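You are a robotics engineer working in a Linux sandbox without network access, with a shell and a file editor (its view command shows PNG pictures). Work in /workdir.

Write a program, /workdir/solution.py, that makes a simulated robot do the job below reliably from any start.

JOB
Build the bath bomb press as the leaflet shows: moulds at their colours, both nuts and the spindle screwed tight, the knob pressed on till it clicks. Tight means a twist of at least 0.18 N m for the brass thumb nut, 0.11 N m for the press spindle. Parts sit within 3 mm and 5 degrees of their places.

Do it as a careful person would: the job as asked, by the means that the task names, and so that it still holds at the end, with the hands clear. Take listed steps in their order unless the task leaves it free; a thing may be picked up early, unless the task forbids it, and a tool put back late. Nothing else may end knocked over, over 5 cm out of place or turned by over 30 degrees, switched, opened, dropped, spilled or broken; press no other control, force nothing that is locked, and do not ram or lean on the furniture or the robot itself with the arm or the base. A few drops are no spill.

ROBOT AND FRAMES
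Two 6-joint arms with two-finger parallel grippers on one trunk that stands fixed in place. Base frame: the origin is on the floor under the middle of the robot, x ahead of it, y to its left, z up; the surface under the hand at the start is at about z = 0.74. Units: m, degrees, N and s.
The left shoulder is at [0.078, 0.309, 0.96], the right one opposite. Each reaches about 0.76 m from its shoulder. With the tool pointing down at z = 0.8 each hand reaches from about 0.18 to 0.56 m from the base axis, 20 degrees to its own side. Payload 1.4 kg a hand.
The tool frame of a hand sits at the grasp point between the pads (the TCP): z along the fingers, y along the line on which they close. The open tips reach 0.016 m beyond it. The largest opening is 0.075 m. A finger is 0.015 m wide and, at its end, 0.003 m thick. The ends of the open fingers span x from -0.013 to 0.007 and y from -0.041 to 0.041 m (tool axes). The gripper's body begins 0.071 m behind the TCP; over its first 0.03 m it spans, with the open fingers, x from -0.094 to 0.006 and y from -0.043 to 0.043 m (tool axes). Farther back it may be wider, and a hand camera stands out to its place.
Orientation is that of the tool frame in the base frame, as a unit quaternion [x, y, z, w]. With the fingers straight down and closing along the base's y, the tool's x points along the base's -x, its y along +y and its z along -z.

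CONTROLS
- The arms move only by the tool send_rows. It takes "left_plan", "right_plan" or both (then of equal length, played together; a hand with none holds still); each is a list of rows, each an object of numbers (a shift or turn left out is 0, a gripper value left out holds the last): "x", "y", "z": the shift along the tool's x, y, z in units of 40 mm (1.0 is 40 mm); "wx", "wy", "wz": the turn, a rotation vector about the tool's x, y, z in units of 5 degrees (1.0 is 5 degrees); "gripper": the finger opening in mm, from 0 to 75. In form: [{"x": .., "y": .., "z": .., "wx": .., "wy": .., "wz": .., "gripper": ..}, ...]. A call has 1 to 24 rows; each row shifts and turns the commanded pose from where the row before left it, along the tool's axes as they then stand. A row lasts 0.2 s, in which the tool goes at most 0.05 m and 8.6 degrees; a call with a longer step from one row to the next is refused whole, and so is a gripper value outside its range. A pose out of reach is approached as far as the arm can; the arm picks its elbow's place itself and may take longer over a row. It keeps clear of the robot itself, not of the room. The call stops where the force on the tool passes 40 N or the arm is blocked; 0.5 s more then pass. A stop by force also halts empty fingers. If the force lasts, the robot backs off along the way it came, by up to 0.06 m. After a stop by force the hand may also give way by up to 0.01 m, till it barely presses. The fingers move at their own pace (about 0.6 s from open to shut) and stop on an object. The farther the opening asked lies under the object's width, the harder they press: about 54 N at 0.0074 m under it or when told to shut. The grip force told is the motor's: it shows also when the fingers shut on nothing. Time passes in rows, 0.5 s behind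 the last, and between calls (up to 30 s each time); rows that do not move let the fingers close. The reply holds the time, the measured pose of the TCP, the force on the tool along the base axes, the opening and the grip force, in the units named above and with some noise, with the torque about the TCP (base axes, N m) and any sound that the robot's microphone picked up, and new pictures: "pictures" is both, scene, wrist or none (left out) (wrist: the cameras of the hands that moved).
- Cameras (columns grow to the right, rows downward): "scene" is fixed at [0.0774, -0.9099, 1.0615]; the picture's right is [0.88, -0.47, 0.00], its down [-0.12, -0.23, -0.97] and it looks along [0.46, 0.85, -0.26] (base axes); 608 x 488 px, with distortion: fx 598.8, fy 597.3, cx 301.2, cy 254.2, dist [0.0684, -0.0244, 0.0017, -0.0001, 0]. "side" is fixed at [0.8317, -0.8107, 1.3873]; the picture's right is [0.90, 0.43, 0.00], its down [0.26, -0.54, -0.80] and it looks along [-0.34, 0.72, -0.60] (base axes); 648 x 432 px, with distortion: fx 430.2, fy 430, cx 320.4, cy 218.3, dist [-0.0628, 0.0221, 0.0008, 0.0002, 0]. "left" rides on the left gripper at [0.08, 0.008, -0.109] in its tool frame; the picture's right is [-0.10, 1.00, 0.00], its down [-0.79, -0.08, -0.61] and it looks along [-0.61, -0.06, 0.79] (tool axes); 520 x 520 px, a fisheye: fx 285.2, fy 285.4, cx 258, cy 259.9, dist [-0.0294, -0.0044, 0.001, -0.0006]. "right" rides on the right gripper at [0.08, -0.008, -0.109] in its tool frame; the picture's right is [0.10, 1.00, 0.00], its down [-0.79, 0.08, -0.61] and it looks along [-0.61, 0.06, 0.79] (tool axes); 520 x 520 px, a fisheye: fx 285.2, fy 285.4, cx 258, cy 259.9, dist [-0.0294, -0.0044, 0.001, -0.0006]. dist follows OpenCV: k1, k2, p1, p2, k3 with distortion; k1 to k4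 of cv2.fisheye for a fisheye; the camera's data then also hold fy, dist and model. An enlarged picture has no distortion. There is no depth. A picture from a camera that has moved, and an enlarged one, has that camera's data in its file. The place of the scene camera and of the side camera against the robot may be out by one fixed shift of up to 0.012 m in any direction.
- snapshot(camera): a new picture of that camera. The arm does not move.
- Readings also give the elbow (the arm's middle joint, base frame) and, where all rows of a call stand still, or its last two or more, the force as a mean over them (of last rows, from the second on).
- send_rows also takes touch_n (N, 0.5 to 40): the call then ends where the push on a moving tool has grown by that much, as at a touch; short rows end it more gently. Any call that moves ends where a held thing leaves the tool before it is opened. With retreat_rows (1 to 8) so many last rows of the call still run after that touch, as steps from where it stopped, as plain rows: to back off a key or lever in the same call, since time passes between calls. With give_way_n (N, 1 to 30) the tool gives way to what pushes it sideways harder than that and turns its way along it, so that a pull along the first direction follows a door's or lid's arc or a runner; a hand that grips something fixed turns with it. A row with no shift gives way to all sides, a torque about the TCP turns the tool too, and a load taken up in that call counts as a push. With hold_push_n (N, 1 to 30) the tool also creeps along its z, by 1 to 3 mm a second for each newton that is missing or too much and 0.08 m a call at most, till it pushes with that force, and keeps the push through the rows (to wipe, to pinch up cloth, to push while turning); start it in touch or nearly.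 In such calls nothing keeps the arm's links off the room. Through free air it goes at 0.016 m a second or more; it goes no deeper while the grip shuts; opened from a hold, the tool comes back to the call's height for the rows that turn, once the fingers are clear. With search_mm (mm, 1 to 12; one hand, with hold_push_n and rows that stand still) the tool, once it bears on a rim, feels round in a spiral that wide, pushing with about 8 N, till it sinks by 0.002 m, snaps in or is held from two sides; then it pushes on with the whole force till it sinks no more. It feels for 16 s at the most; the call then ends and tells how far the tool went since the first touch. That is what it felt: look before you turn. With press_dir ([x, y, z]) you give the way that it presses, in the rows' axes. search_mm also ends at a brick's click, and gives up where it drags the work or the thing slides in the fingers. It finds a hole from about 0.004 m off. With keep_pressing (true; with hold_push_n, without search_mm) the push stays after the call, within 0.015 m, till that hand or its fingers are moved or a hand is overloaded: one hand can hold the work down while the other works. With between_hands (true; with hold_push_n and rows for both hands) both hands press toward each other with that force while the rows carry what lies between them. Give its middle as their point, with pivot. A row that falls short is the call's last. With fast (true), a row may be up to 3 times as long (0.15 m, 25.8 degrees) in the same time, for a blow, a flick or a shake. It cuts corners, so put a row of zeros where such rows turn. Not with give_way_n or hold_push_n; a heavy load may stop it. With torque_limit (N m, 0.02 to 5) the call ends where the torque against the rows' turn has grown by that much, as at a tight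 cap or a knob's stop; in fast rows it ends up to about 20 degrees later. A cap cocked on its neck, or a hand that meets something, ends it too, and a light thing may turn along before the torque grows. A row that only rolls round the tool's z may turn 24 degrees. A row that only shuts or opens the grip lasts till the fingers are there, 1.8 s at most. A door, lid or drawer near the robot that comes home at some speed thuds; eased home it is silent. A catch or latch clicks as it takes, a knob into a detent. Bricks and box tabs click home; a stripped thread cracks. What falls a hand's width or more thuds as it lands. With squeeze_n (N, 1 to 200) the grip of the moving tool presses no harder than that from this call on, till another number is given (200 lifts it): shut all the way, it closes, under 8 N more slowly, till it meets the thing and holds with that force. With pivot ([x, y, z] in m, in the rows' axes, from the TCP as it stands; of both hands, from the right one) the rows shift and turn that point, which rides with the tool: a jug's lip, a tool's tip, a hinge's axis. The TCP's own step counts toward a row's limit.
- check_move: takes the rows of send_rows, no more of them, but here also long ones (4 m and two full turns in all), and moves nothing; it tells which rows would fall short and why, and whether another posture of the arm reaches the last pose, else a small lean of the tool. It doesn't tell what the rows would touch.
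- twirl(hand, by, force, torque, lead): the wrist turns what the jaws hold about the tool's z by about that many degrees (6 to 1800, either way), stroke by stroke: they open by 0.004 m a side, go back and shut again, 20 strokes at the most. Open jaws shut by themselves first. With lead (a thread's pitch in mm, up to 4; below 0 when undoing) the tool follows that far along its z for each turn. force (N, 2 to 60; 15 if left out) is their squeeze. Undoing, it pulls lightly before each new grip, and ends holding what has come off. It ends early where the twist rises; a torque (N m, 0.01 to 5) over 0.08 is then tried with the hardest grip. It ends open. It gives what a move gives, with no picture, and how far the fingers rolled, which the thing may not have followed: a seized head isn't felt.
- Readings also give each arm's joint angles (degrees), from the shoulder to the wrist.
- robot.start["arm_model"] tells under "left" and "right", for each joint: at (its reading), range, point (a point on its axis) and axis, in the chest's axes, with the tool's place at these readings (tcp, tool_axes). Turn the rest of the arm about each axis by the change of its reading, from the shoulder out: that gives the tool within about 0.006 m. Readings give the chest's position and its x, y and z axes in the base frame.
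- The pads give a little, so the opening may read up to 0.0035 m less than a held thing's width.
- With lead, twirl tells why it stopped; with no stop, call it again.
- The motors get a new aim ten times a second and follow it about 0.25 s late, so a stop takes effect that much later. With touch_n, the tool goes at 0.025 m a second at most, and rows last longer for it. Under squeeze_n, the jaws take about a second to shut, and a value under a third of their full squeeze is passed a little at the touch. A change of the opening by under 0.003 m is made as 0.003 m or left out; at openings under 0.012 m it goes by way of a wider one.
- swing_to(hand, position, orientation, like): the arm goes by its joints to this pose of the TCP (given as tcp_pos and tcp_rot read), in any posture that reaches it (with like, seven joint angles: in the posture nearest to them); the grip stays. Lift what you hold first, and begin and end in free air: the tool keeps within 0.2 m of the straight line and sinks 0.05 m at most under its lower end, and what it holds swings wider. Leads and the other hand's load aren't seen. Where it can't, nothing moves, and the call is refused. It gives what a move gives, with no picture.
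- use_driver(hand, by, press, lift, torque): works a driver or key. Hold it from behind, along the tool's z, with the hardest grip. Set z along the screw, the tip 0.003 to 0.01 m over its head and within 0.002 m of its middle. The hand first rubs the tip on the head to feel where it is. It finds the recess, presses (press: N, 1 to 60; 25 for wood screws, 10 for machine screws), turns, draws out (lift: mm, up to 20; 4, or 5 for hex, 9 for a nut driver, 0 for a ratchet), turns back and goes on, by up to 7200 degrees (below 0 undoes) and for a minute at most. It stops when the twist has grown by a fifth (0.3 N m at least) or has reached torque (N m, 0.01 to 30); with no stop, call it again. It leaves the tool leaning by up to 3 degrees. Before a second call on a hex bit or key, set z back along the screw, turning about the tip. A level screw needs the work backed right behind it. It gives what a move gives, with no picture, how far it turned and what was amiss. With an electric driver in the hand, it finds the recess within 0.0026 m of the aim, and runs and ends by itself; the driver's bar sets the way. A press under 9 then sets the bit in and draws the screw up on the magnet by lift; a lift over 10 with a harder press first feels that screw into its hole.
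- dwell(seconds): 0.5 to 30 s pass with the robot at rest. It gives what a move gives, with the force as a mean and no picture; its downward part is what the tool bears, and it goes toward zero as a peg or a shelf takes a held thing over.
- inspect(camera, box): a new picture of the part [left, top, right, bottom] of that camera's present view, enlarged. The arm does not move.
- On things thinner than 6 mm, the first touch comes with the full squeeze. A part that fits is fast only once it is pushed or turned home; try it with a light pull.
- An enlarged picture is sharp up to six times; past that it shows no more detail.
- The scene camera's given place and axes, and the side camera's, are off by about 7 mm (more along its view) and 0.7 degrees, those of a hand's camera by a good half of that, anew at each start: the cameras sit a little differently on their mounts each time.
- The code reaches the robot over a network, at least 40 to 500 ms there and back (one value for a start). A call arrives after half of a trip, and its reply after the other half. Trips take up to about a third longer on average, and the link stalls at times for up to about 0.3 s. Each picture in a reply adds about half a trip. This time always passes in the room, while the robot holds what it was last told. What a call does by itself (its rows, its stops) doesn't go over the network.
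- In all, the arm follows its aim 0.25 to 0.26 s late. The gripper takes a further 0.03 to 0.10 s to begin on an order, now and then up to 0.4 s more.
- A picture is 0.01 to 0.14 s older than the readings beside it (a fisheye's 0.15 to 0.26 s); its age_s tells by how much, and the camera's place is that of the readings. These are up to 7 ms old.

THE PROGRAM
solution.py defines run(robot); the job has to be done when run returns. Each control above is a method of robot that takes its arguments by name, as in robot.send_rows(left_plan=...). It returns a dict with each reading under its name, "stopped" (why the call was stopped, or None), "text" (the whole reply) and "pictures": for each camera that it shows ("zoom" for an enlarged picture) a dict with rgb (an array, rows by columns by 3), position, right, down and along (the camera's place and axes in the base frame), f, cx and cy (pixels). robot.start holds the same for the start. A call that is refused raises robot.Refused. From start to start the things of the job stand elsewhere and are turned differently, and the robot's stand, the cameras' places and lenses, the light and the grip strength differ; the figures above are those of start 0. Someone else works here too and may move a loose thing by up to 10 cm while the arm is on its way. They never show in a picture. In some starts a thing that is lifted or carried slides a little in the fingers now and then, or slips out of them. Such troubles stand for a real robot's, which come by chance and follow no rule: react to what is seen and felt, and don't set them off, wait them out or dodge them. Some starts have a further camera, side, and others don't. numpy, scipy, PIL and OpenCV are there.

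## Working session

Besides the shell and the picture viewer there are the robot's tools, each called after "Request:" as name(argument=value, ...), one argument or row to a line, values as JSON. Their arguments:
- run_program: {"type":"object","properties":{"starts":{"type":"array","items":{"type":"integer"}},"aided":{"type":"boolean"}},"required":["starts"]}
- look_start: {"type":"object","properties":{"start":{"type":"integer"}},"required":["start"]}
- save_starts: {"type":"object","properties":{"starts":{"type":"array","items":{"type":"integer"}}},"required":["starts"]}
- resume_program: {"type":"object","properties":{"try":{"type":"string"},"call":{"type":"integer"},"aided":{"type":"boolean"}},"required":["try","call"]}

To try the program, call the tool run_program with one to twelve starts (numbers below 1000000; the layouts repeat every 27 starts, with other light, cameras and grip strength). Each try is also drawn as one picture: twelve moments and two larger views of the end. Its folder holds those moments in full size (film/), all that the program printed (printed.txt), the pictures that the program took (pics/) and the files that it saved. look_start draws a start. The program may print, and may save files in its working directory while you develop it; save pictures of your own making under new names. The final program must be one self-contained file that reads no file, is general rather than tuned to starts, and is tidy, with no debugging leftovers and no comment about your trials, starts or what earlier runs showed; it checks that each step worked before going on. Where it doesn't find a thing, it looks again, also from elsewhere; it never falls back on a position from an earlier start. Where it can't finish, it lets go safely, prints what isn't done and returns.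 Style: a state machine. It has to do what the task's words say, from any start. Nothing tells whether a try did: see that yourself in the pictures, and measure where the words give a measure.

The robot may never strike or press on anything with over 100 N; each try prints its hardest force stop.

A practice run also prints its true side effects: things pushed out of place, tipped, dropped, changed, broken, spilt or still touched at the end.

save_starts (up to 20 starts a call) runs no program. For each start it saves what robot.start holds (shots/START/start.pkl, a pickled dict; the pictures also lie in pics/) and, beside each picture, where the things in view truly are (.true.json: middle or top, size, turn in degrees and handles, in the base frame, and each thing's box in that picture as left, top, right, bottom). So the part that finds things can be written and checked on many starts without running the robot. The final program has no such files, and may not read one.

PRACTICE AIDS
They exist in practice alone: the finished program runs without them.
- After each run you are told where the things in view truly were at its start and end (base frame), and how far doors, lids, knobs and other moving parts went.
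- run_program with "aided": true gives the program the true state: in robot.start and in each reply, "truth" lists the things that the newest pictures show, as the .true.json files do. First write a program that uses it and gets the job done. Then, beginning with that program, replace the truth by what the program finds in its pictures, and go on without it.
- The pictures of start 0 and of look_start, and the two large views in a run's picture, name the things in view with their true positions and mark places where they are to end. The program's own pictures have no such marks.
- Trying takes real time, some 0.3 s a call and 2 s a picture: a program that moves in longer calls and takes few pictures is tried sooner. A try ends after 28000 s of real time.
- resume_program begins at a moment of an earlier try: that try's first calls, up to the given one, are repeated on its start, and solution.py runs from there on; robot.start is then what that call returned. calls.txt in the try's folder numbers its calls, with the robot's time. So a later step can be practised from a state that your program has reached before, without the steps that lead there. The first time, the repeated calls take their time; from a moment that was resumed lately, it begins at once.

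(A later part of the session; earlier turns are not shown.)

Request:
run_program(
  starts=[95,83,100,82],
)

```text
start 95: the program ran to its end; ended at 1455 s after 743 calls; force stops 0; side effects: none; picture: runs/028_start95/film.png
truly, at the start (base frame, m): press base middle [0.469, -0.065, 0.81], turned -94.0 degrees; pink lower mould middle [0.461, 0.166, 0.759], turned -90.0 degrees; mould sleeve middle [0.627, 0.417, 0.766], turned 120.0 degrees; pink upper mould middle [0.545, 0.25, 0.762], turned -90.0 degrees; yellow lower mould middle [0.461, 0.334, 0.759], turned -90.0 degrees; mould sleeve middle [0.644, 0.272, 0.77], turned -21.0 degrees; yellow upper mould middle [0.545, 0.166, 0.762], turned -90.0 degrees; teal lower mould middle [0.461, 0.25, 0.759], turned -90.0 degrees; mould sleeve middle [0.629, 0.166, 0.77], turned -90.0 degrees; teal upper mould middle [0.545, 0.334, 0.762], turned -90.0 degrees; wide press plate middle [0.59, -0.07, 0.761], turned -90.0 degrees; red head bar middle [0.657, -0.07, 0.763], turned -90.0 degrees; stop tube middle [0.56, -0.3, 0.775], turned -90.0 degrees; stop tube middle [0.609, -0.511, 0.771], turned -68.0 degrees; brass thumb nut middle [0.48, -0.295, 0.751], turned -90.0 degrees; brass thumb nut middle [0.451, -0.356, 0.752], turned 179.0 degrees
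truly, at the end (base frame, m): press base middle [0.296, 0.002, 0.81], turned -90.0 degrees; pink lower mould middle [0.302, 0.08, 0.769], turned -138.0 degrees; mould sleeve middle [0.302, 0.08, 0.786], turned 12.0 degrees; pink upper mould middle [0.301, 0.08, 0.804], turned -59.0 degrees; yellow lower mould middle [0.302, 0.002, 0.769], turned 116.0 degrees; mould sleeve middle [0.302, 0.002, 0.786], turned -137.0 degrees; yellow upper mould middle [0.302, 0.002, 0.804], turned -32.0 degrees; teal lower mould middle [0.302, -0.076, 0.769], turned -63.0 degrees; mould sleeve middle [0.301, -0.076, 0.786], turned -164.0 degrees; teal upper mould middle [0.301, -0.076, 0.804], turned 2.0 degrees; wide press plate middle [0.302, 0.003, 0.828], turned 90.0 degrees; red head bar middle [0.302, 0.002, 0.862], turned 90.0 degrees; stop tube middle [0.302, -0.135, 0.791], turned 104.0 degrees; stop tube middle [0.301, 0.139, 0.791], turned 25.0 degrees; brass thumb nut middle [0.303, -0.135, 0.877], turned 23.0 degrees; brass thumb nut middle [0.302, 0.139, 0.877], turned 24.0 degrees
The press is built.
3653 s real, 1455 s; 309 plate: a pose is out of reach; 369 plate: the plate sticks

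start 83: the program ran to its end; ended at 1437 s after 720 calls; force stops 0; side effects: none; picture: runs/028_start83/film.png
truly, at the start (base frame, m): press base middle [0.49, -0.07, 0.81], turned -90.0 degrees; pink lower mould middle [0.461, 0.166, 0.759], turned -90.0 degrees; mould sleeve middle [0.698, 0.4, 0.766], turned -130.0 degrees; pink upper mould middle [0.545, 0.25, 0.762], turned -90.0 degrees; yellow lower mould middle [0.461, 0.334, 0.759], turned -90.0 degrees; mould sleeve middle [0.629, 0.25, 0.77], turned -90.0 degrees; yellow upper mould middle [0.545, 0.166, 0.762], turned -90.0 degrees; teal lower mould middle [0.461, 0.25, 0.759], turned -90.0 degrees; mould sleeve middle [0.629, 0.166, 0.77], turned -90.0 degrees; teal upper mould middle [0.545, 0.334, 0.762], turned -90.0 degrees; wide press plate middle [0.59, -0.07, 0.761], turned -90.0 degrees; red head bar middle [0.668, -0.147, 0.762], turned -86.0 degrees; stop tube middle [0.56, -0.3, 0.775], turned -90.0 degrees; stop tube middle [0.557, -0.492, 0.771], turned 79.0 degrees; brass thumb nut middle [0.48, -0.295, 0.751], turned -90.0 degrees; brass thumb nut middle [0.458, -0.383, 0.751], turned 104.0 degrees
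truly, at the end (base frame, m): press base middle [0.286, 0.0, 0.81], turned -90.0 degrees; pink lower mould middle [0.291, 0.078, 0.769], turned -57.0 degrees; mould sleeve middle [0.291, 0.078, 0.786], turned 97.0 degrees; pink upper mould middle [0.291, 0.079, 0.804], turned 130.0 degrees; yellow lower mould middle [0.292, 0.001, 0.769], turned 125.0 degrees; mould sleeve middle [0.293, 0.001, 0.786], turned 161.0 degrees; yellow upper mould middle [0.293, 0.001, 0.804], turned -29.0 degrees; teal lower mould middle [0.291, -0.078, 0.769], turned -46.0 degrees; mould sleeve middle [0.291, -0.078, 0.786], turned -176.0 degrees; teal upper mould middle [0.29, -0.078, 0.804], turned -166.0 degrees; wide press plate middle [0.291, 0.001, 0.828], turned 90.0 degrees; red head bar middle [0.291, 0.0, 0.862], turned 90.0 degrees; stop tube middle [0.292, -0.136, 0.791], turned -51.0 degrees; stop tube middle [0.291, 0.138, 0.791], turned 179.0 degrees; brass thumb nut middle [0.292, -0.137, 0.877], turned 103.0 degrees; brass thumb nut middle [0.291, 0.137, 0.877], turned 111.0 degrees
The press is built.
3545 s real, 1437 s; 455 nut: a part has slipped out of the fingers

start 100: the program ran to its end; ended at 1830 s after 747 calls; force stops 0; side effects: none; picture: runs/028_start100/film.png
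truly, at the start (base frame, m): press base middle [0.468, -0.125, 0.81], turned -87.0 degrees; pink lower mould middle [0.463, 0.127, 0.759], turned -92.0 degrees; mould sleeve middle [0.636, 0.289, 0.77], turned -92.0 degrees; pink upper mould middle [0.549, 0.208, 0.762], turned -92.0 degrees; yellow lower mould middle [0.468, 0.295, 0.759], turned -92.0 degrees; mould sleeve middle [0.633, 0.205, 0.77], turned -92.0 degrees; yellow upper mould middle [0.547, 0.124, 0.762], turned -92.0 degrees; teal lower mould middle [0.465, 0.211, 0.759], turned -92.0 degrees; mould sleeve middle [0.63, 0.121, 0.77], turned -92.0 degrees; teal upper mould middle [0.616, 0.365, 0.758], turned 52.0 degrees; wide press plate middle [0.59, -0.12, 0.761], turned -90.0 degrees; red head bar middle [0.657, -0.12, 0.763], turned -90.0 degrees; stop tube middle [0.554, -0.378, 0.775], turned -92.0 degrees; stop tube middle [0.532, -0.483, 0.775], turned 98.0 degrees; brass thumb nut middle [0.474, -0.37, 0.751], turned -92.0 degrees; brass thumb nut middle [0.484, -0.432, 0.751], turned -138.0 degrees
truly, at the end (base frame, m): press base middle [0.288, 0.001, 0.81], turned -90.0 degrees; pink lower mould middle [0.294, 0.079, 0.769], turned -40.0 degrees; mould sleeve middle [0.295, 0.08, 0.786], turned -177.0 degrees; pink upper mould middle [0.295, 0.079, 0.804], turned 149.0 degrees; yellow lower mould middle [0.294, 0.0, 0.769], turned -31.0 degrees; mould sleeve middle [0.294, 0.0, 0.786], turned -149.0 degrees; yellow upper mould middle [0.294, 0.0, 0.804], turned 124.0 degrees; teal lower mould middle [0.295, -0.077, 0.769], turned -55.0 degrees; mould sleeve middle [0.295, -0.078, 0.786], turned -153.0 degrees; teal upper mould middle [0.296, -0.077, 0.804], turned -10.0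 degrees; wide press plate middle [0.294, 0.002, 0.828], turned 90.0 degrees; red head bar middle [0.295, 0.001, 0.862], turned 90.0 degrees; stop tube middle [0.294, -0.136, 0.791], turned -33.0 degrees; stop tube middle [0.294, 0.138, 0.791], turned -152.0 degrees; brass thumb nut middle [0.294, -0.136, 0.877], turned 170.0 degrees; brass thumb nut middle [0.294, 0.138, 0.877], turned -2.0 degrees
Not done: spindle, knob
4051 s real, 1830 s; 77 yellow lower mould: the yellow lower mould is not where it was; 332 plate: a part has slipped out of the fingers; 496 nut: the nut does not go in; 662 spindle: the spindle is out of reach; 668 spindle: the spindle is out of reach; 673 spindle: the spindle is out of reach; 678 spindle: the spindle is out of reach; 683 spindle: the spindle is out of reach; 690 spindle: the spindle is out of reach; 695 spindle: the spindle is out of reach; 718 spindle: the spindle is not where it was; 731 spindle: the spindle is not where it was

start 82: the program ran to its end; ended at 1336 s after 658 calls; force stops 0; side effects: none; picture: runs/028_start82/film.png
truly, at the start (base frame, m): press base middle [0.475, -0.128, 0.81], turned -96.0 degrees; pink lower mould middle [0.442, 0.117, 0.759], turned -89.0 degrees; mould sleeve middle [0.704, 0.197, 0.766], turned 93.0 degrees; pink upper mould middle [0.524, 0.203, 0.762], turned -89.0 degrees; yellow lower mould middle [0.438, 0.285, 0.759], turned -89.0 degrees; mould sleeve middle [0.608, 0.205, 0.77], turned -89.0 degrees; yellow upper mould middle [0.526, 0.119, 0.762], turned -89.0 degrees; teal lower mould middle [0.44, 0.201, 0.759], turned -89.0 degrees; mould sleeve middle [0.61, 0.121, 0.77], turned -89.0 degrees; teal upper mould middle [0.509, 0.356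, 0.758], turned -11.0 degrees; wide press plate middle [0.59, -0.12, 0.761], turned -90.0 degrees; red head bar middle [0.696, -0.164, 0.755], turned -90.0 degrees; stop tube middle [0.56, -0.35, 0.775], turned -90.0 degrees; stop tube middle [0.618, -0.425, 0.771], turned -163.0 degrees; brass thumb nut middle [0.48, -0.345, 0.751], turned -90.0 degrees; brass thumb nut middle [0.48, -0.405, 0.751], turned -90.0 degrees
truly, at the end (base frame, m): press base middle [0.292, 0.003, 0.81], turned -89.0 degrees; pink lower mould middle [0.296, 0.081, 0.769], turned -127.0 degrees; mould sleeve middle [0.296, 0.082, 0.786], turned -5.0 degrees; pink upper mould middle [0.297, 0.081, 0.804], turned -75.0 degrees; yellow lower mould middle [0.297, 0.002, 0.769], turned 174.0 degrees; mould sleeve middle [0.298, 0.002, 0.786], turned -143.0 degrees; yellow upper mould middle [0.298, 0.001, 0.804], turned 162.0 degrees; teal lower mould middle [0.298, -0.076, 0.769], turned -58.0 degrees; mould sleeve middle [0.297, -0.075, 0.786], turned -176.0 degrees; teal upper mould middle [0.297, -0.076, 0.804], turned 6.0 degrees; wide press plate middle [0.298, 0.003, 0.828], turned -89.0 degrees; red head bar middle [0.297, 0.003, 0.862], turned 91.0 degrees; stop tube middle [0.299, -0.134, 0.791], turned -33.0 degrees; stop tube middle [0.296, 0.139, 0.791], turned -76.0 degrees; brass thumb nut middle [0.299, -0.134, 0.877], turned 42.0 degrees; brass thumb nut middle [0.296, 0.14, 0.877], turned 19.0 degrees
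Not done: spindle, knob
3233 s real, 1336 s; 610 spindle: the spindle is not where it was; 629 spindle: the fingers missed the spindle; 636 spindle: the spindle is out of reach; 648 spindle: the spindle is out of reach; 651 spindle: the spindle is out of reach; 652 spindle: the spindle is out of reach; 653 spindle: the spindle is out of reach; 654 spindle: the spindle is out of reach; 655 spindle: the spindle is out of reach; 656 spindle: the spindle is out of reach; 657 spindle: the spindle is out of reach
```

```bash
cd /workdir; ls; ls runs | tail -20; wc -l src/*; tail -80 runs/028_start82/notes.txt
```

```text
bak
build.sh
cal0.pkl
cal13.pkl
calib.py
cl.py
dims.py
e1.py
e6.py
e7.py
e8.py
ed.py
exp_head.py
f1.out
fake.py
fing.py
hooks.txt
kin.py
lib.py
mont.py
old
ov.py
pics
py
rp.py
runs
shapes0.py
shots
solution.py
src
start0
t10.py
t11.py
t12.py
t13.py
t14.py
t15.py
t16.py
t17.py
t18.py
t19.py
t2.py
t20.py
t21.py
t22.py
t23.py
t24.py
t25.py
t26.py
t27.py
t28.py
t29.py
t3.py
t30.py
t30a.out
t30b.out
t31.py
t32.py
t33.py
t34.py
t35.py
t36.py
t37.py
t38.py
t39.py
t4.py
t40.py
t41.py
t42.py
t43.py
t44.py
t45.py
t46.py
t47.py
t48.py
t49.py
t5.py
t50.py
t51.py
t52.py
t53.py
t54.py
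t55.py
t56.py
t6.py
t7.py
t8.py
t9.py
tools.py
truth.py
v
vis.py
020_start36
020_start51
021_start0
022_start27
022_start28
022_start29
022_start51
023_start55
023_start56
023_start68
023_start73
024_start68
025_start41
025_start56
026_start41
027_start41
028_start100
028_start82
028_start83
028_start95
    90 src/dev.py
    21 src/p0_head.py
    74 src/p1_geo.py
   208 src/p2_parts.py
   131 src/p2_shape.py
   111 src/p2_view.py
   155 src/p3_arm.py
   423 src/p4_world.py
   328 src/p5_plan.py
   153 src/p6_rig.py
   613 src/p7_job.py
    11 src/p8_run.py
  2318 total
 636 1251   unsure
 636 1251 == choose spindle right
 636 1251   sits [ 525.52 -228.02  -81.98] 75.6
 636 1251   sits [ 525.52 -228.02  -81.98] 75.6
 636 1251 == plan spindle right
 636 1251 TROUBLE the spindle is out of reach
 636 1251 == recover spindle right
 639 1270     look r 
 639 1270   lost spindle [ 824.93 -219.15  747.33]
 639 1270 == choose spindle right
 639 1270 == search spindle right
 639 1270   unsure spindle 0.00 [ 561. -484.  745.] spindle 0.00 [298.   3. 868.] spindle 0.00 [297.   2. 833.]
 639 1270   route right 0.949 0.0
 642 1279     look r base:0.42
 642 1279   route right 0.807 0.0
 645 1288     look r 
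 645 1288   found spindle 0.53 [ 797.26 -153.29  752.31] [-0.32 -0.93  0.18]
 645 1288   unsure
 645 1288   route right 0.891 0.0
 648 1316     look r 
 648 1316   found spindle 0.54 [ 787.11 -181.97  755.46] [-0.08 -1.    0.01]
 648 1316   unsure
 648 1316 == choose spindle right
 648 1316   sits [ 487.69 -191.1   -74.9 ] 90.1
 648 1316   sits [ 487.69 -191.1   -74.9 ] 90.1
 648 1316 == plan spindle right
 648 1316 TROUBLE the spindle is out of reach
 648 1316 == recover spindle right
 651 1324     look r spind:0.56
 651 1324 == choose spindle right
 651 1324   sits [ 486.42 -190.61  -78.04] 90.2
 651 1324   sits [ 486.42 -190.61  -78.04] 90.2
 651 1324 == plan spindle right
 651 1324 TROUBLE the spindle is out of reach
 651 1324 == recover spindle right
 652 1324   shifted spindle [-0.91  1.92 -0.21 -0.59  0.    0.04] 0.47 0.6
 652 1324     look r spind:0.60
 652 1324 == choose spindle right
 652 1324   sits [ 488.39 -190.44  -77.19] 90.2
 652 1324   sits [ 488.39 -190.44  -77.19] 90.2
 652 1324 == plan spindle right
 652 1324 TROUBLE the spindle is out of reach
 652 1324 == recover spindle right
 653 1324     look r spind:0.63
 653 1324 == choose spindle right
 653 1324   sits [ 487.96 -190.54  -77.87] 90.2
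 653 1324   sits [ 487.96 -190.54  -77.87] 90.2
 653 1324 == plan spindle right
 653 1324 TROUBLE the spindle is out of reach
 653 1324 == recover spindle right
 654 1324     look r spind:0.63
 654 1324 == choose spindle right
 654 1324   sits [ 487.84 -190.53  -78.09] 90.2
 654 1324   sits [ 487.84 -190.53  -78.09] 90.2
 654 1324 == plan spindle right
 654 1324 TROUBLE the spindle is out of reach
 654 1324 == recover spindle right
 655 1324     look r spind:0.64
 655 1324 == choose spindle right
 655 1324   sits [ 487.8  -190.5   -78.26] 90.2
 655 1324   sits [ 487.8  -190.5   -78.26] 90.2
 655 1324 == plan spindle right
 655 1324 TROUBLE the spindle is out of reach
 655 1324 == recover spindle right
 656 1324     look r spind:0.61
 656 1324 == choose spindle right
 656 1324   sits [ 487.92 -190.49  -78.48] 90.2
 656 1324   sits [ 487.92 -190.49  -78.48] 90.2
 656 1324 == plan spindle right
 656 1324 TROUBLE the spindle is out of reach
 656 1324 == recover spindle right
 657 1324     look r spind:0.65
 657 1324 == choose spindle right
 657 1324   sits [ 487.88 -190.48  -78.54] 90.2
 657 1324   sits [ 487.88 -190.48  -78.54] 90.2
 657 1324 == plan spindle right
 657 1324 TROUBLE the spindle is out of reach
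 657 1324 == recover spindle right
 657 1324 == finish spindle right
 657 1324   route right 0.97 0.0
```

```bash
cd /workdir; cat src/p7_job*
```

```text
# ---------------------------------------------------------------- the job

WORK_PLACE = np.array([0.30, 0.0, TABLE + 19 * MM])
# Where the hands look from and where they rest: x, y, z, heading and tilt.
LOOKOUTS = {'left': [(0.36, 0.22, 0.96, -40, 15), (0.42, 0.12, 0.95, -30, 15), (0.44, 0.08, 0.94, -75, 8),
                     (0.48, 0.19, 0.94, 0, 15), (0.49, 0.33, 0.94, 0, 15), (0.49, 0.31, 0.93, 45, 12)],
            'right': [(0.42, -0.13, 0.95, 10, 15), (0.44, -0.22, 0.94, 60, 5), (0.48, -0.34, 0.94, 0, 15),
                      (0.46, -0.50, 0.94, -10, 15), (0.49, -0.46, 0.93, -50, 12), (0.55, -0.46, 0.93, 0, 25)]}
REST = {'left': (0.29, 0.42, 0.97, 0, 0), 'right': (0.29, -0.42, 0.97, 0, 0)}
PATIENCE = 10
CLICKS = ('snap', 'click')


def lookout(x, y, z, heading, tilt):
    return pose(aimed(heading * DEG, tilt * DEG), (x, y, z))


def over_table(place):
    return np.append(place[:2, 3], WORK_PLACE[2])


@dataclass(eq=False)
class Step:
    """A part to fit, in millimetres: its seat on the base and the heights at which its foot meets a rim.

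    It has so much play at the last rim, is centred on the part of another step, and is lowered
    to so far short of its seat. part is set once the step is done.
    """
    name: str
    tray: str = 'cream tray'
    y: float = 0.0
    z: float = 0.0
    rims: tuple = ()
    play: float = 1.0
    on: 'Step' = None
    short: float = 0.0
    torque: float = 0.0
    part: Body = None
    rounds: int = 0
    troubles: int = 0

    def fastens(self):
        return self.torque > 0 or self.name == 'knob'


def leaflet():
    lowers = [Step(colour + ' lower mould', 'black tray', y, -5, (0,), 1.3) for colour, y in POCKETS.items()]
    sleeves = [Step('sleeve', 'black tray', lower.y, 0, (25,), 2, lower) for lower in lowers]
    uppers = [Step(colour + ' upper mould', 'black tray', sleeve.y, 26.2, (52,), 2, sleeve)
              for colour, sleeve in zip(POCKETS, sleeves)]
    tubes = [Step('tube', y=y, rims=(120, 97)) for y in (-POST, POST)]
    plate, bar = Step('plate', 'blue tray', z=63, rims=(120, 97), short=5), Step('bar', 'blue tray', z=96.2, rims=(120,))
    nuts = [Step('nut', y=y, z=110.2, rims=(120,), short=6, torque=0.18) for y in (-POST, POST)]
    spindle = Step('spindle', z=75.2, rims=(110.2,), play=1.5, on=bar, short=11, torque=0.11)
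    knob = Step('knob', z=126.2, rims=(136.2,), play=1.5, on=spindle)
    return [Step('base', 'blue tray'), *lowers, *sleeves, *uppers, *tubes, plate, bar, *nuts, spindle, knob]


class Job(Rig):
    """The state machine: each state is a method that returns the next one, or raises Trouble."""

    def __init__(self, robot):
        super().__init__(robot)
        self.steps = leaflet()
        self.base = self.world.add('base', shift(WORK_PLACE + (0.17, -0.08, 0)), np.zeros((6, 6)))
        self.world.things.remove(self.base)
        self.step, self.arm = self.steps[0], self.right
        self.part = self.hold = self.spin = None
        self.direct, self.eyes, self.idle = False, [], []
        self.last_seen, self.unfound = {}, set()

    # ---- finding the things

    def missing(self):
        names = [step.name for step in self.steps]
        for thing in self.world.things:
            if thing.name in names:
                names.remove(thing.name)
        return names

    def known(self, name):
        return [thing for thing in self.world.things if thing.name == name]

    def guesses(self, name):
        """Poses in which a missing part may well be."""
        places = [self.last_seen[name]] if name in self.last_seen else []
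        if name == 'spindle':
            places += [tray.pose() @ shift(SPINDLE_STAND * MM) for tray in self.known('cream tray')]
        if name == self.step.name:
            places += [self.seat(height) for height in {self.step.z, self.step.z + self.step.short, *self.step.rims}]
        return places

    def lose(self, body):
        note('  lost', body.name, body.pose()[:3, 3] / MM)  # dev
        self.last_seen[body.name] = body.pose()
        self.unfound.discard(body.name)
        if body is self.base:
            self.world.things.remove(body)
            self.steps[0].part = None
        else:
            self.world.refuted += [] if body.confirmed else [(body.name, body.pose())]
            self.world.forget(body)
            self.part = None

    def park(self, arm):
        if norm((arm.pose() - lookout(*REST[arm.side]))[:3, 3]) > 30 * MM:
            self.travel(arm, lookout(*REST[arm.side]))

    def survey(self):
        """Looks over the table with both hands and finds the kit."""
        views = []
        for places in zip(*(LOOKOUTS[arm.side] for arm in self.arms)):
            self.glide({arm: [drawn_in(arm, lookout(*place), arm.q)] for arm, place in zip(self.arms, places)}, 42 * MM)
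            for arm in self.right, self.left:
                views.append(self.look(arm))
                if not self.known('base'):
                    self.world.locate(self.base, views[-1])
        trays = list(dict.fromkeys(step.tray for step in self.steps))
        self.world.find([name for name in self.missing() if name not in ('base', 'spindle')] + trays, views)
        self.world.find(['spindle'], views, self.guesses('spindle'))
        note('missing', self.missing())  # dev
        return self.choose

    def scan(self, name, spot):
        """Looks for a thing from two sides of a spot; gives it, if it is found."""
        arm, views, count = self.nearest(spot), [], len(self.world.things)
        self.park(self.other(arm))
        for tool in itertools.islice(vantages(self.world, arm, spot, 0.17 + 0.7 * SHAPES[name].radius), 2):
            self.travel(arm, tool, None if arm.held else 75 * MM)
            views.append(self.look(arm))
            views[-1].focus = spot
            if not self.known('base'):
                self.world.locate(self.base, views[-1])
        if name != 'base':
            self.world.find([name], views, self.guesses(name), upset=True)
        return self.world.things[-1] if len(self.world.things) > count else None

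    def search(self):
        """Looks for a missing thing at one spot after another, outward from where it should be.

        What it sees off to the side of a spot, it looks at again squarely.
        """
        name = next(name for name in self.missing() if name not in self.unfound)
        tray = next(step.tray for step in self.steps if step.name == name)
        likely = [self.last_seen.get(name), *(each.pose() for each in self.known(tray)), self.base.pose()]
        first = over_table(next(place for place in likely if place is not None))
        spots = grid((0.29, 0.47, 0.65), np.arange(-0.66, 0.43, 0.18), [WORK_PLACE[2]])
        self.watched = {}
        for spot in [first, *sorted(spots, key=lambda spot: norm(spot - first))]:
            found = self.scan(name, spot)
            if found not in (None, self.base) and norm(over_table(found.pose()) - spot) > 80 * MM:
                self.world.forget(found)
                found = self.scan(name, over_table(found.pose()))
            if found:
                return self.choose
        self.unfound.add(name)
        return self.choose

    # ---- deciding what to do

    def choose(self):
        """Turns to the first step that is not done, and to the part for it."""
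        if set(self.missing()) - self.unfound:
            return self.search
        if self.arm.held:
            return self.set_down
        self.step = step = next((step for step in self.steps if not step.part and not skipped(step)), None)
        if step is None or step.name == STOP_AT:
            return self.finish
        parts = [part for part in self.known(step.name) if all(part is not other.part for other in self.steps)]
        if not parts:
            step.troubles += PATIENCE // 3
            self.unfound.discard(step.name)
            raise Trouble(f'no {step.name} is in sight')
        if step.name == 'base':
            return self.check_base
        self.part = min(parts, key=lambda part: norm((part.pose() - self.seat())[:3, 3]))
        if step.fastens() and self.sits(step.rims[0] - step.z + 2, 12):
            self.world.hand_over(self.part, self.base)
            self.arm = self.nearest(self.seat()[:3, 3])
            return self.regrip
        return self.tick_off if self.sits() else self.plan

    def seat(self, height=None):
        """Where the step's part is to sit, or to hover with its foot at a height over the base."""
        step = self.step
        place = np.array([0, step.y, step.z if height is None else height]) * MM
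        if step.on:
            below = step.on.part.local
            place[:2] = (below[:3, 3] + below[:3, 2] * (step.rims[0] * MM - below[2, 3]) / below[2, 2])[:2]
        return self.base.pose() @ shift(place)

    def sits(self, above=2.7, degrees=4.5):
        """Whether the part is upright on its seat, or at most so many millimetres above it."""
        shape = self.part.shape
        place = max((inverse(self.seat()) @ self.part.pose() @ flip for flip in flips_of(shape)), key=lambda place: place[2, 2])
        ends = np.outer((1, -1), shape.span * Y)
        offs = (carry(place, ends * np.sign(place[1, 1])) - ends) / MM
        note('  sits', *offs[:2 - shape.round], round(np.degrees(np.arccos(min(place[2, 2], 1))), 1))  # dev
        return (norm(offs[:, :2]).max() < 7 and -9 < offs[:, 2].min() and offs[:, 2].max() < above
                and place[2, 2] > np.cos(degrees * DEG))

    def planner(self):
        step = self.step
        return Planner(self.world, self.part, self.seat(step.z + step.short), (step.rims[0] - step.z + 15) * MM)

    def plan(self):
        """Settles how to take the part; after trouble it comes at it from another side."""
        wishes = {'roll': wrap(1.3 * self.step.troubles, 3.5), 'insist': 0.6} if self.step.troubles else {}
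        pick, self.direct = self.planner().plan(**wishes)
        self.step.rounds += 1
        if self.step.rounds > 2 * PATIENCE:
            return self.finish
        self.world.reframe(self.part, pick.flip)
        self.arm, self.hold = pick.arm, replace(pick.hold, tool=pick.spin @ pick.hold.tool)
        note('  plan', pick.arm.side, self.direct, round(pick.worth, 2), round(pick.hold.cost, 2), pick.hold.tool[2, :3], self.part.pose()[:3, 3] / MM, self.part.pose()[:3, 2])  # dev
        return self.grasp

    def tick_off(self):
        """Counts the step as done; that the part sits level on its seat tells where exactly it is."""
        step, part = self.step, self.part
        self.world.hand_over(part, self.base)
        level = max((part.local @ flip for flip in flips_of(part.shape)), key=lambda place: place[2, 2])
        self.world.reframe(part, inverse(part.local) @ level)
        seat = inverse(self.base.pose()) @ self.seat() @ yawed(bearing(part.local[:, 0]))
        doubt = spread((0.6 * step.play, 0.6 * step.play, 1.5 if step.fastens() else 0.4), (0.4, 0.4, 90))
        self.world.learn(part, self.base, seat, np.diag(doubt ** -2))
        note('  ticked', part.local[:3, 3] / MM)  # dev
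        step.part, self.part = part, None
        return self.choose

    # ---- the base

    def check_base(self):
        place = self.base.pose()
        near = norm((place[:3, 3] - WORK_PLACE)[:2]) < 25 * MM and abs(place[1, 0]) < np.sin(8 * DEG)
        note('  base', place[:3, 3] / MM, bearing(place[:, 0]) / DEG)  # dev
        if near or self.step.rounds > 3 or any(step.part for step in self.steps if step.name == 'plate'):
            self.step.part = self.base
            return self.choose
        return self.grasp_base

    def base_goal(self):
        return shift(WORK_PLACE) @ yawed(np.pi * (self.base.pose()[1, 1] < 0))

    def post_hold(self, arm):
        """How a hand should hold the post on its side, in the base's frame."""
        side, goal = np.sign(arm.points[0, 1]), self.base_goal()
        post, room, choices = pose(goal[:3, :3]) @ shift(side * POST * MM * Y), Room(self.world, *self.arms), []
        for tilt, heading in itertools.product(range(0, 41, 10), range(-90, 31, 15)):
            hold = Hold(post @ yawed(side * heading * DEG) @ gripping(84, 6, tilt), 28 * MM)
            worths = [best_turn(room, arm, place, hold, 45 * MM, [pose()])[0] for place in (self.base.pose(), goal)]
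            choices.append((min(worths) - 0.02 * tilt - 0.004 * abs(heading), hold.tool))
        note('  post', arm.side, round(max(choices, key=FIRST)[0], 2))  # dev
        return max(choices, key=FIRST)[1]

    def grasp_base(self):
        """Each hand takes one post."""
        self.watched, self.part = {self.base: NUDGE}, self.base
        holds = {arm: self.post_hold(arm) for arm in self.arms}
        for arm in sorted(self.arms, key=lambda arm: norm((arm.pose() - self.base.pose() @ holds[arm])[:3, 3])):
            self.travel(arm, backed(self.base.pose() @ holds[arm], APPROACH + 10 * MM), 40 * MM)
            self.look(arm)
            if not self.base.seen():
                raise Trouble('the base is not where it was')
        for _ in range(2):
            self.glide({arm: self.line(arm, self.base.pose() @ holds[arm]) for arm in self.arms}, 12 * MM)
            for arm in self.arms:
                self.look(arm)
        self.grip(self.arms, 0)
        if any(abs(arm.opening - 12 * MM) > 5 * MM for arm in self.arms):
            raise Trouble('the fingers missed a post')
        return self.move_base

    def move_base(self):
        """Both hands lift the base and set it down where both can work on it, or wherever one of them loses it."""
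        start, goal, lift = self.base.pose(), self.base_goal(), shift(35 * MM * Z)
        holds = {arm: inverse(start) @ arm.pose() for arm in self.arms}
        self.step.rounds += 1
        try:
            for place in start, shift((start - goal)[1, 3] * Y) @ goal, goal:
                self.glide({arm: self.line(arm, lift @ place @ holds[arm]) for arm in self.arms}, 15 * MM, free=False)
        except Trouble:
            arm = max(self.arms, key=lambda arm: arm.opening)
            place = arm.pose() @ inverse(holds[arm])
            goal = shift(over_table(place)) @ yawed(bearing(place[:, 0]))
        self.base.local = goal
        self.world.loosen(self.base, spread((5, 5, 0.3), (0.1, 0.1, 2)))
        with contextlib.suppress(Trouble):
            ways = {arm: [arm.goal] if arm.empty() else self.line(arm, goal @ holds[arm]) for arm in self.arms}
            self.glide(ways, 15 * MM, free=False)
        self.grip(self.arms, 40 * MM)
        self.glide({arm: self.line(arm, backed(arm.pose(), 70 * MM)) for arm in self.arms}, 18 * MM)
        self.eyes = self.arms
        if not self.watch():
            raise Trouble('the base is not where it was put')
        self.part = None
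        return self.choose

    # ---- taking a part

    def elbow_room(self):
        room = Room(self.world, self.part, *self.arms)
        return room.margin(self.part.pose() @ self.hold.tool, hand_shape(self.hold.opening()))
< truncated lines 307-310 >
... arm, part, hold, room = self.arm, self.part, self.hold, self.elbow_room()
        self.watched, self.eyes = dict.fromkeys([part, *self.known(self.step.tray)], NUDGE), [arm]
        self.park(self.other(arm))
        self.travel(arm, backed(part.pose() @ hold.tool, APPROACH), hold.opening())
        short = np.inf
        for attempt in range(7):
            if not self.watch():
                raise Trouble(f'the {part.name} is not where it was')
            tool = part.pose() @ hold.tool
            miss = to_twist(inverse(tool) @ arm.pose())
            note('  at grasp', miss / spread(1, 1))  # dev
            stalled, short = max(short - 0.8 * MM, 1.3 * MM) < -miss[2], -miss[2]
            if (abs(miss[:3]) < np.array([3.5, 3.5, 5] if stalled else [1.7, 1.7, 1.3]) * (1 + 0.1 * attempt) * MM).all():
                break
            if not attempt and self.elbow_room() < min(room - 0.5, 0.6):
                note('  replan', round(room, 2), round(self.elbow_room(), 2))  # dev
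                return self.plan
            self.watched = {part: NUDGE}
            lined_up = attempt > 3 or attempt and (miss[2] > -6 * MM or abs(miss[1]) < 2.2 * MM and miss[2] > -35 * MM)
            self.slide(arm, backed(tool, 0 if lined_up else 28 * MM))
        try:
            self.take(arm, part, hold.width)
        except Trouble:
            self.lose(part)
            raise
        self.watched = {}
        self.rise(arm, Room(self.world, *self.arms).headway(part.pose(), part.shape))
        self.look(arm)
        note('  in hand', to_twist(part.local @ hold.tool) / spread(1, 1))  # dev
        return self.bring if self.direct and not self.belied(part) else self.set_down

    def belied(self, body):
        """Whether the last picture should have shown a thing well, and did not."""
        return body.fit is not None and len(body.fit.pixels) > 40 and body.fit.merit() < 0.35

    def watch(self):
        """Looks with the hands that are near; gives whether any of them saw the part."""
        sightings = []
        for arm in self.eyes:
            self.look(arm)
            sightings.append(self.part.seen())
        return any(sightings)

    def in_hand(self):
        return Hold(inverse(self.part.local), self.arm.opening)

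    def set_down(self):
        """Puts the part on a free spot, from where it is easier to fit."""
        arm, part = self.arm, self.part
        _, place, rest = self.planner().staging([Pick(0, arm, self.in_hand())])
        note('  stage', place[:3, 3] / MM, place[:3, 2], rest[:3, 2])  # dev
        self.watched, self.eyes = {}, [arm]
        self.park(self.other(arm))
        self.travel(arm, shift(25 * MM * Z) @ place @ inverse(part.local))
        self.look(arm)
        self.slide(arm, shift(6 * MM * Z) @ place @ inverse(part.local))
        self.slide(arm, shift(-1.5 * MM * Z) @ place @ inverse(part.local), 3 * MM, free=False)
        if not part.shape.round:
            self.go_slack(arm)
        note('  set down', to_twist(inverse(place) @ part.pose()) / spread(1, 1))  # dev
        self.let_go(arm, None)
        part.local = shift((part.local - place)[:3, 3] * (1, 1, 0)) @ rest
        self.world.loosen(part, spread((2, 2, 1), 2))
        self.watched = {part: NUDGE}
        if not self.watch():
            self.lose(part)
        return self.choose

    # ---- fitting it

    def tool(self, height, aside=np.zeros(6)):
        """The tool's pose with the held part over its seat, its foot at a height over the base."""
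        return self.seat(height) @ from_twist(aside) @ self.spin @ inverse(self.part.local)

    def off(self, height):
        """The held part's twist from that place."""
        return to_twist(inverse(self.seat(height)) @ self.part.pose() @ inverse(self.spin))

    def bring(self):
        """Holds the part over its seat; the other hand looks at the far end of a long one."""
        arm, part, step, planner = self.arm, self.part, self.step, self.planner()
        wishes = {'roll': -100 * DEG, 'insist': 2} if step.torque and part.local[2, 2] < -0.99 else {}
        _, self.spin = best_turn(planner.room, arm, planner.seat, self.in_hand(), planner.rise,
                                 turns_of(part.shape, planner.seat), least=-0.6, **wishes)
        if self.spin is None:
            raise Trouble(f'the {part.name} sits badly in the fingers')
        self.watched = {self.base: NUDGE}
        self.travel(arm, self.tool(step.rims[0] + 15))
        self.look(arm)
        if self.belied(self.base):
            self.lose(self.base)
            raise Trouble('the base is not where it was')
        if not part.shape.round:
            helper = self.other(arm)
            end = min(carry(part.pose(), np.outer((1, -1), part.shape.span * Y)), key=lambda end: norm(end - helper.points[0]))
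            for tool in itertools.islice(vantages(self.world, helper, end, 0.17), 1):
                with contextlib.suppress(Trouble):
                    self.travel(helper, tool)
                self.look(helper)
                self.eyes = [arm, helper]
        return self.enter

    def align(self, height, play, aside):
        """Nudges the hovering part till its holes or its foot lie true over the seat."""
        reach = self.part.shape.span
        for attempt in range(5):
            miss = self.off(height) - aside
            note('    align', miss / spread(1, 1))  # dev
            if norm([abs(miss[0]) + reach * abs(miss[5]), miss[1]]) < play * MM and abs(miss[2]) < 2.5 * MM:
                break
            kept = miss * (0, 0, 0, 1, reach == 0, reach == 0) * (attempt > 0 and norm(miss[3:5]) < 1 * DEG)
            self.slide(self.arm, self.tool(height, aside + kept), 6 * MM)

    def past(self, rim):
        """Whether both ends of the part have gone below a rim."""
        off = self.off(rim)
        return off[2] + self.part.shape.span * abs(off[3]) < -2.5 * MM

    def swivel(self, height):
        """Swings a slab's higher end from side to side, so that its hole drops over the post."""
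        lower_end = -self.part.shape.span * np.sign(self.off(height)[3])
        swings = [angle * DEG * np.array([lower_end, 0, 0, 0, 0, 1]) for angle in (1.5, -1.5, 0)]
        way = [self.joints(self.arm, self.tool(height, swing), self.arm.q) for swing in swings]
        self.glide({self.arm: way}, 3 * MM, free=False)

    def enter(self):
        """Passes each rim; where the part lands on one, it tries again a little to the side."""
        arm, part, step = self.arm, self.part, self.step
        for rim in step.rims:
            play, depth = step.play if rim == step.rims[-1] else 2.5, max(rim - (6 if part.shape.round else 9), step.z - 1)
            for attempt in range(8):
                aside = 0.8 * play * MM * max(attempt - 1, 0) ** 0.5 * np.append(turn(2.4 * attempt * Z)[0], np.zeros(3))
                self.align(rim + 4, 1.6, aside)
                self.watch()
                self.align(rim + 4, max(play / 2, 0.8), aside)
                aside[3:] = self.off(rim)[3:] * (1, 1, part.shape.round)
                self.slide(arm, self.tool(depth, aside), 3 * MM, free=False)
                self.watch()
                note('  entered', self.off(rim) / spread(1, 1))  # dev
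                if not part.shape.round and not self.past(rim):
                    self.swivel(depth)
                    self.watch()
                    note('  swivelled', self.off(rim) / spread(1, 1))  # dev
                if self.past(rim):
                    break
                self.slide(arm, self.tool(rim + 4))
            else:
                raise Trouble(f'the {part.name} does not go in')
        return self.press if step.name == 'knob' else self.lower

    def lower(self):
        arm, step = self.arm, self.step
        for push in 1, 6:
            self.slide(arm, self.tool(step.z + step.short - push), 8 * MM, free=False)
            self.watch()
            note('  seated', self.off(step.z) / spread(1, 1))  # dev
            left = self.off(step.z + step.short)[2]
            if left < 3 * MM:
                break
        if left > 8 * MM:
            raise Trouble(f'the {step.name} sticks')
        if not step.torque:
            return self.release
        if self.part.local[2, 2] < -0.99:
            self.idle = []
            return self.screw
        self.let_go(arm, self.base)
        return self.regrip

    def release(self):
        self.watched = {self.base: NUDGE, self.part: SETTLE}
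        self.let_go(self.arm, self.base)
        if not (self.watch() and self.sits()):
            raise Trouble(f'the {self.part.name} does not sit in its place')
        return self.tick_off

    # ---- fastening it

    def arc(self, push=0.0):
        """The joints for a clockwise stroke round the part, held from above and pushed down by so many millimetres."""
        arm, way = self.arm, []
        place = self.seat((inverse(self.base.pose()) @ self.part.pose())[2, 3] / MM)
        for share in np.linspace(0, 1, 27):
            turned = shift(-push * (1 + share) * MM * Z) @ place @ yawed(outward(arm, place) + (130 - 260 * share) * DEG)
            way.append(arm.solve(turned @ holds_of(self.step.name)[0].tool))
        way = [q for q in way if q is not None and abs(arm.roll(q)) < 103 * DEG]
        if not way:
            raise Trouble(f'the {self.step.name} is out of reach')
        return way

    def regrip(self):
        """Sets the open fingers, from straight above, round a part that stands on its thread or stub."""
        arm, self.hold = self.arm, holds_of(self.step.name)[0]
        self.watched, self.eyes, self.idle = {self.base: NUDGE, self.part: SETTLE}, [arm], []
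        self.park(self.other(arm))
        for distance in 30, 0:
            way = self.arc()
            tool = backed(arm.pose(way[0 if self.step.torque else len(way) // 2]), distance * MM)
            if distance:
                self.travel(arm, tool, self.hold.opening())
            else:
                self.slide(arm, tool)
            if not self.watch():
                raise Trouble(f'the {self.step.name} is not where it was')
        return self.screw if self.step.torque else self.press

    def screw(self):
        """One stroke, with a grip so light that it slips before the thread can strip."""
        arm = self.arm
        self.disown(arm, self.base)
        way = [q for q in self.arc(1) if arm.roll(q) > arm.roll(arm.q) + 3 * DEG] or [arm.q]
        stopped = self.glide({arm: way}, 130 * MM, 0, free=False, squeeze_n=12, fast=True, torque_limit=0.15)
        note('   turned', stopped, arm.twist, arm.opening, round(arm.roll(arm.q) / DEG), self.part.local[2, 3] / MM - self.step.z)  # dev
        if abs(arm.opening - self.hold.width) > 6 * MM:
            raise Trouble(f'the fingers missed the {self.step.name}')
        if stopped or arm.twist > 0.14:
            return self.tighten
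        self.idle.append(arm.twist)
        self.part.local = shift(-0.8 * MM * Z) @ self.part.local
        self.world.loosen(self.part, spread((0.1, 0.1, 0.4), 0.1))
        return self.rewind

    def rewind(self):
        arm = self.arm
        if len(self.idle) > 24:
            raise Trouble(f'the {self.step.name} does not come tight')
        way = [q for q in self.arc()[::-1] if arm.roll(q) < arm.roll(arm.q) - 3 * DEG] or [arm.q]
        self.glide({arm: way}, 130 * MM, self.hold.opening(), fast=True)
        self.look(arm)
        return self.screw

    def tighten(self):
        """Turns on by degrees with the full grip, till the twist is well over the one asked and the joints' own."""
        arm, twists = self.arm, [0.0]
        self.grip([arm], 0)
        start, own = arm.pose(), max(np.median(self.idle or [0]), 0.03)
        for angle in range(1, 60):
            q = arm.solve(start @ yawed(angle * DEG), arm.q)
            if q is None or angle > 12 and max(twists[-6:]) < own + 0.07:
                break
            self.glide({arm: [q]}, 10 * MM, free=False)
            twists.append(arm.twist)
            note('   twist', angle, arm.twist, round(arm.roll(arm.q) / DEG, 1))  # dev
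            if np.mean(twists[-2:]) > self.step.torque + own + max(0.13 - 0.0015 * angle, 0.07):
                self.ease_off(arm)
                return self.release
        self.ease_off(arm)
        self.idle.append(own)
        return self.rewind

    def press(self):
        """Pushes the knob down, harder and harder, till it is heard to snap on."""
        arm, self.heard = self.arm, ''
        self.disown(arm, self.base)
        self.grip([arm], 0)
        start = arm.pose()
        for depth in np.arange(7, 64, 7) * MM:
            self.slide(arm, shift(-depth * Z) @ start, 4 * MM, free=False)
            note('   pressed', depth, arm.push, self.heard)  # dev
            if arm.push > 29 or any(sound in self.heard for sound in CLICKS):
                break
        self.ease_off(arm)
        if not any(sound in self.heard for sound in CLICKS):
            raise Trouble('the knob has not clicked')
        return self.release

    # ---- when things go wrong

    def recover(self):
        """Gets the hands into free air, and sees whether the part is still where it is thought to be."""
        self.step.troubles += 1
        if self.step.troubles > PATIENCE + 2 * bool(self.arm.held):
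            return self.finish
        if self.arm.empty():
            self.disown(self.arm, None)
        for arm in self.other(self.arm), self.arm:
            if arm.held:
                self.park(self.other(arm))
                self.rise(arm, Room(self.world, *self.arms).headway(arm.held.pose(), arm.held.shape) + 10 * MM)
            elif arm.pose()[2, 3] < 0.93:
                self.grip([arm], np.clip(arm.opening + 12 * MM, 40 * MM, 75 * MM))
                self.rise(arm, 45 * MM)
        if self.part in self.world.things:
            self.watched = {self.part: NUDGE if self.part is self.base else SETTLE}
            self.eyes = self.arms if self.part is self.base else [self.arm]
            if not self.watch() and not self.arm.held:
                self.lose(self.part)
        return self.choose

    def finish(self):
        """Lowers and lets go what is still held, clears the hands and tells what is left to do."""
        arm = self.arm
        if arm.held:
            with contextlib.suppress(Trouble):
                height = carry(arm.held.pose(), arm.held.shape.cloud)[:, 2].min() - TABLE
                self.glide({arm: self.line(arm, shift(-height * Z) @ arm.pose())}, 5 * MM, free=False, touch_n=8)
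        for arm in self.arms:
            with contextlib.suppress(Trouble):
                if arm.held or self.step and arm.pose()[2, 3] < 0.93:
                    self.let_go(arm, None)
            with contextlib.suppress(Trouble):
                self.park(arm)
        undone = [step.name for step in self.steps if not step.part]
        print('Not done: ' + ', '.join(undone) if undone else 'The press is built.')
```

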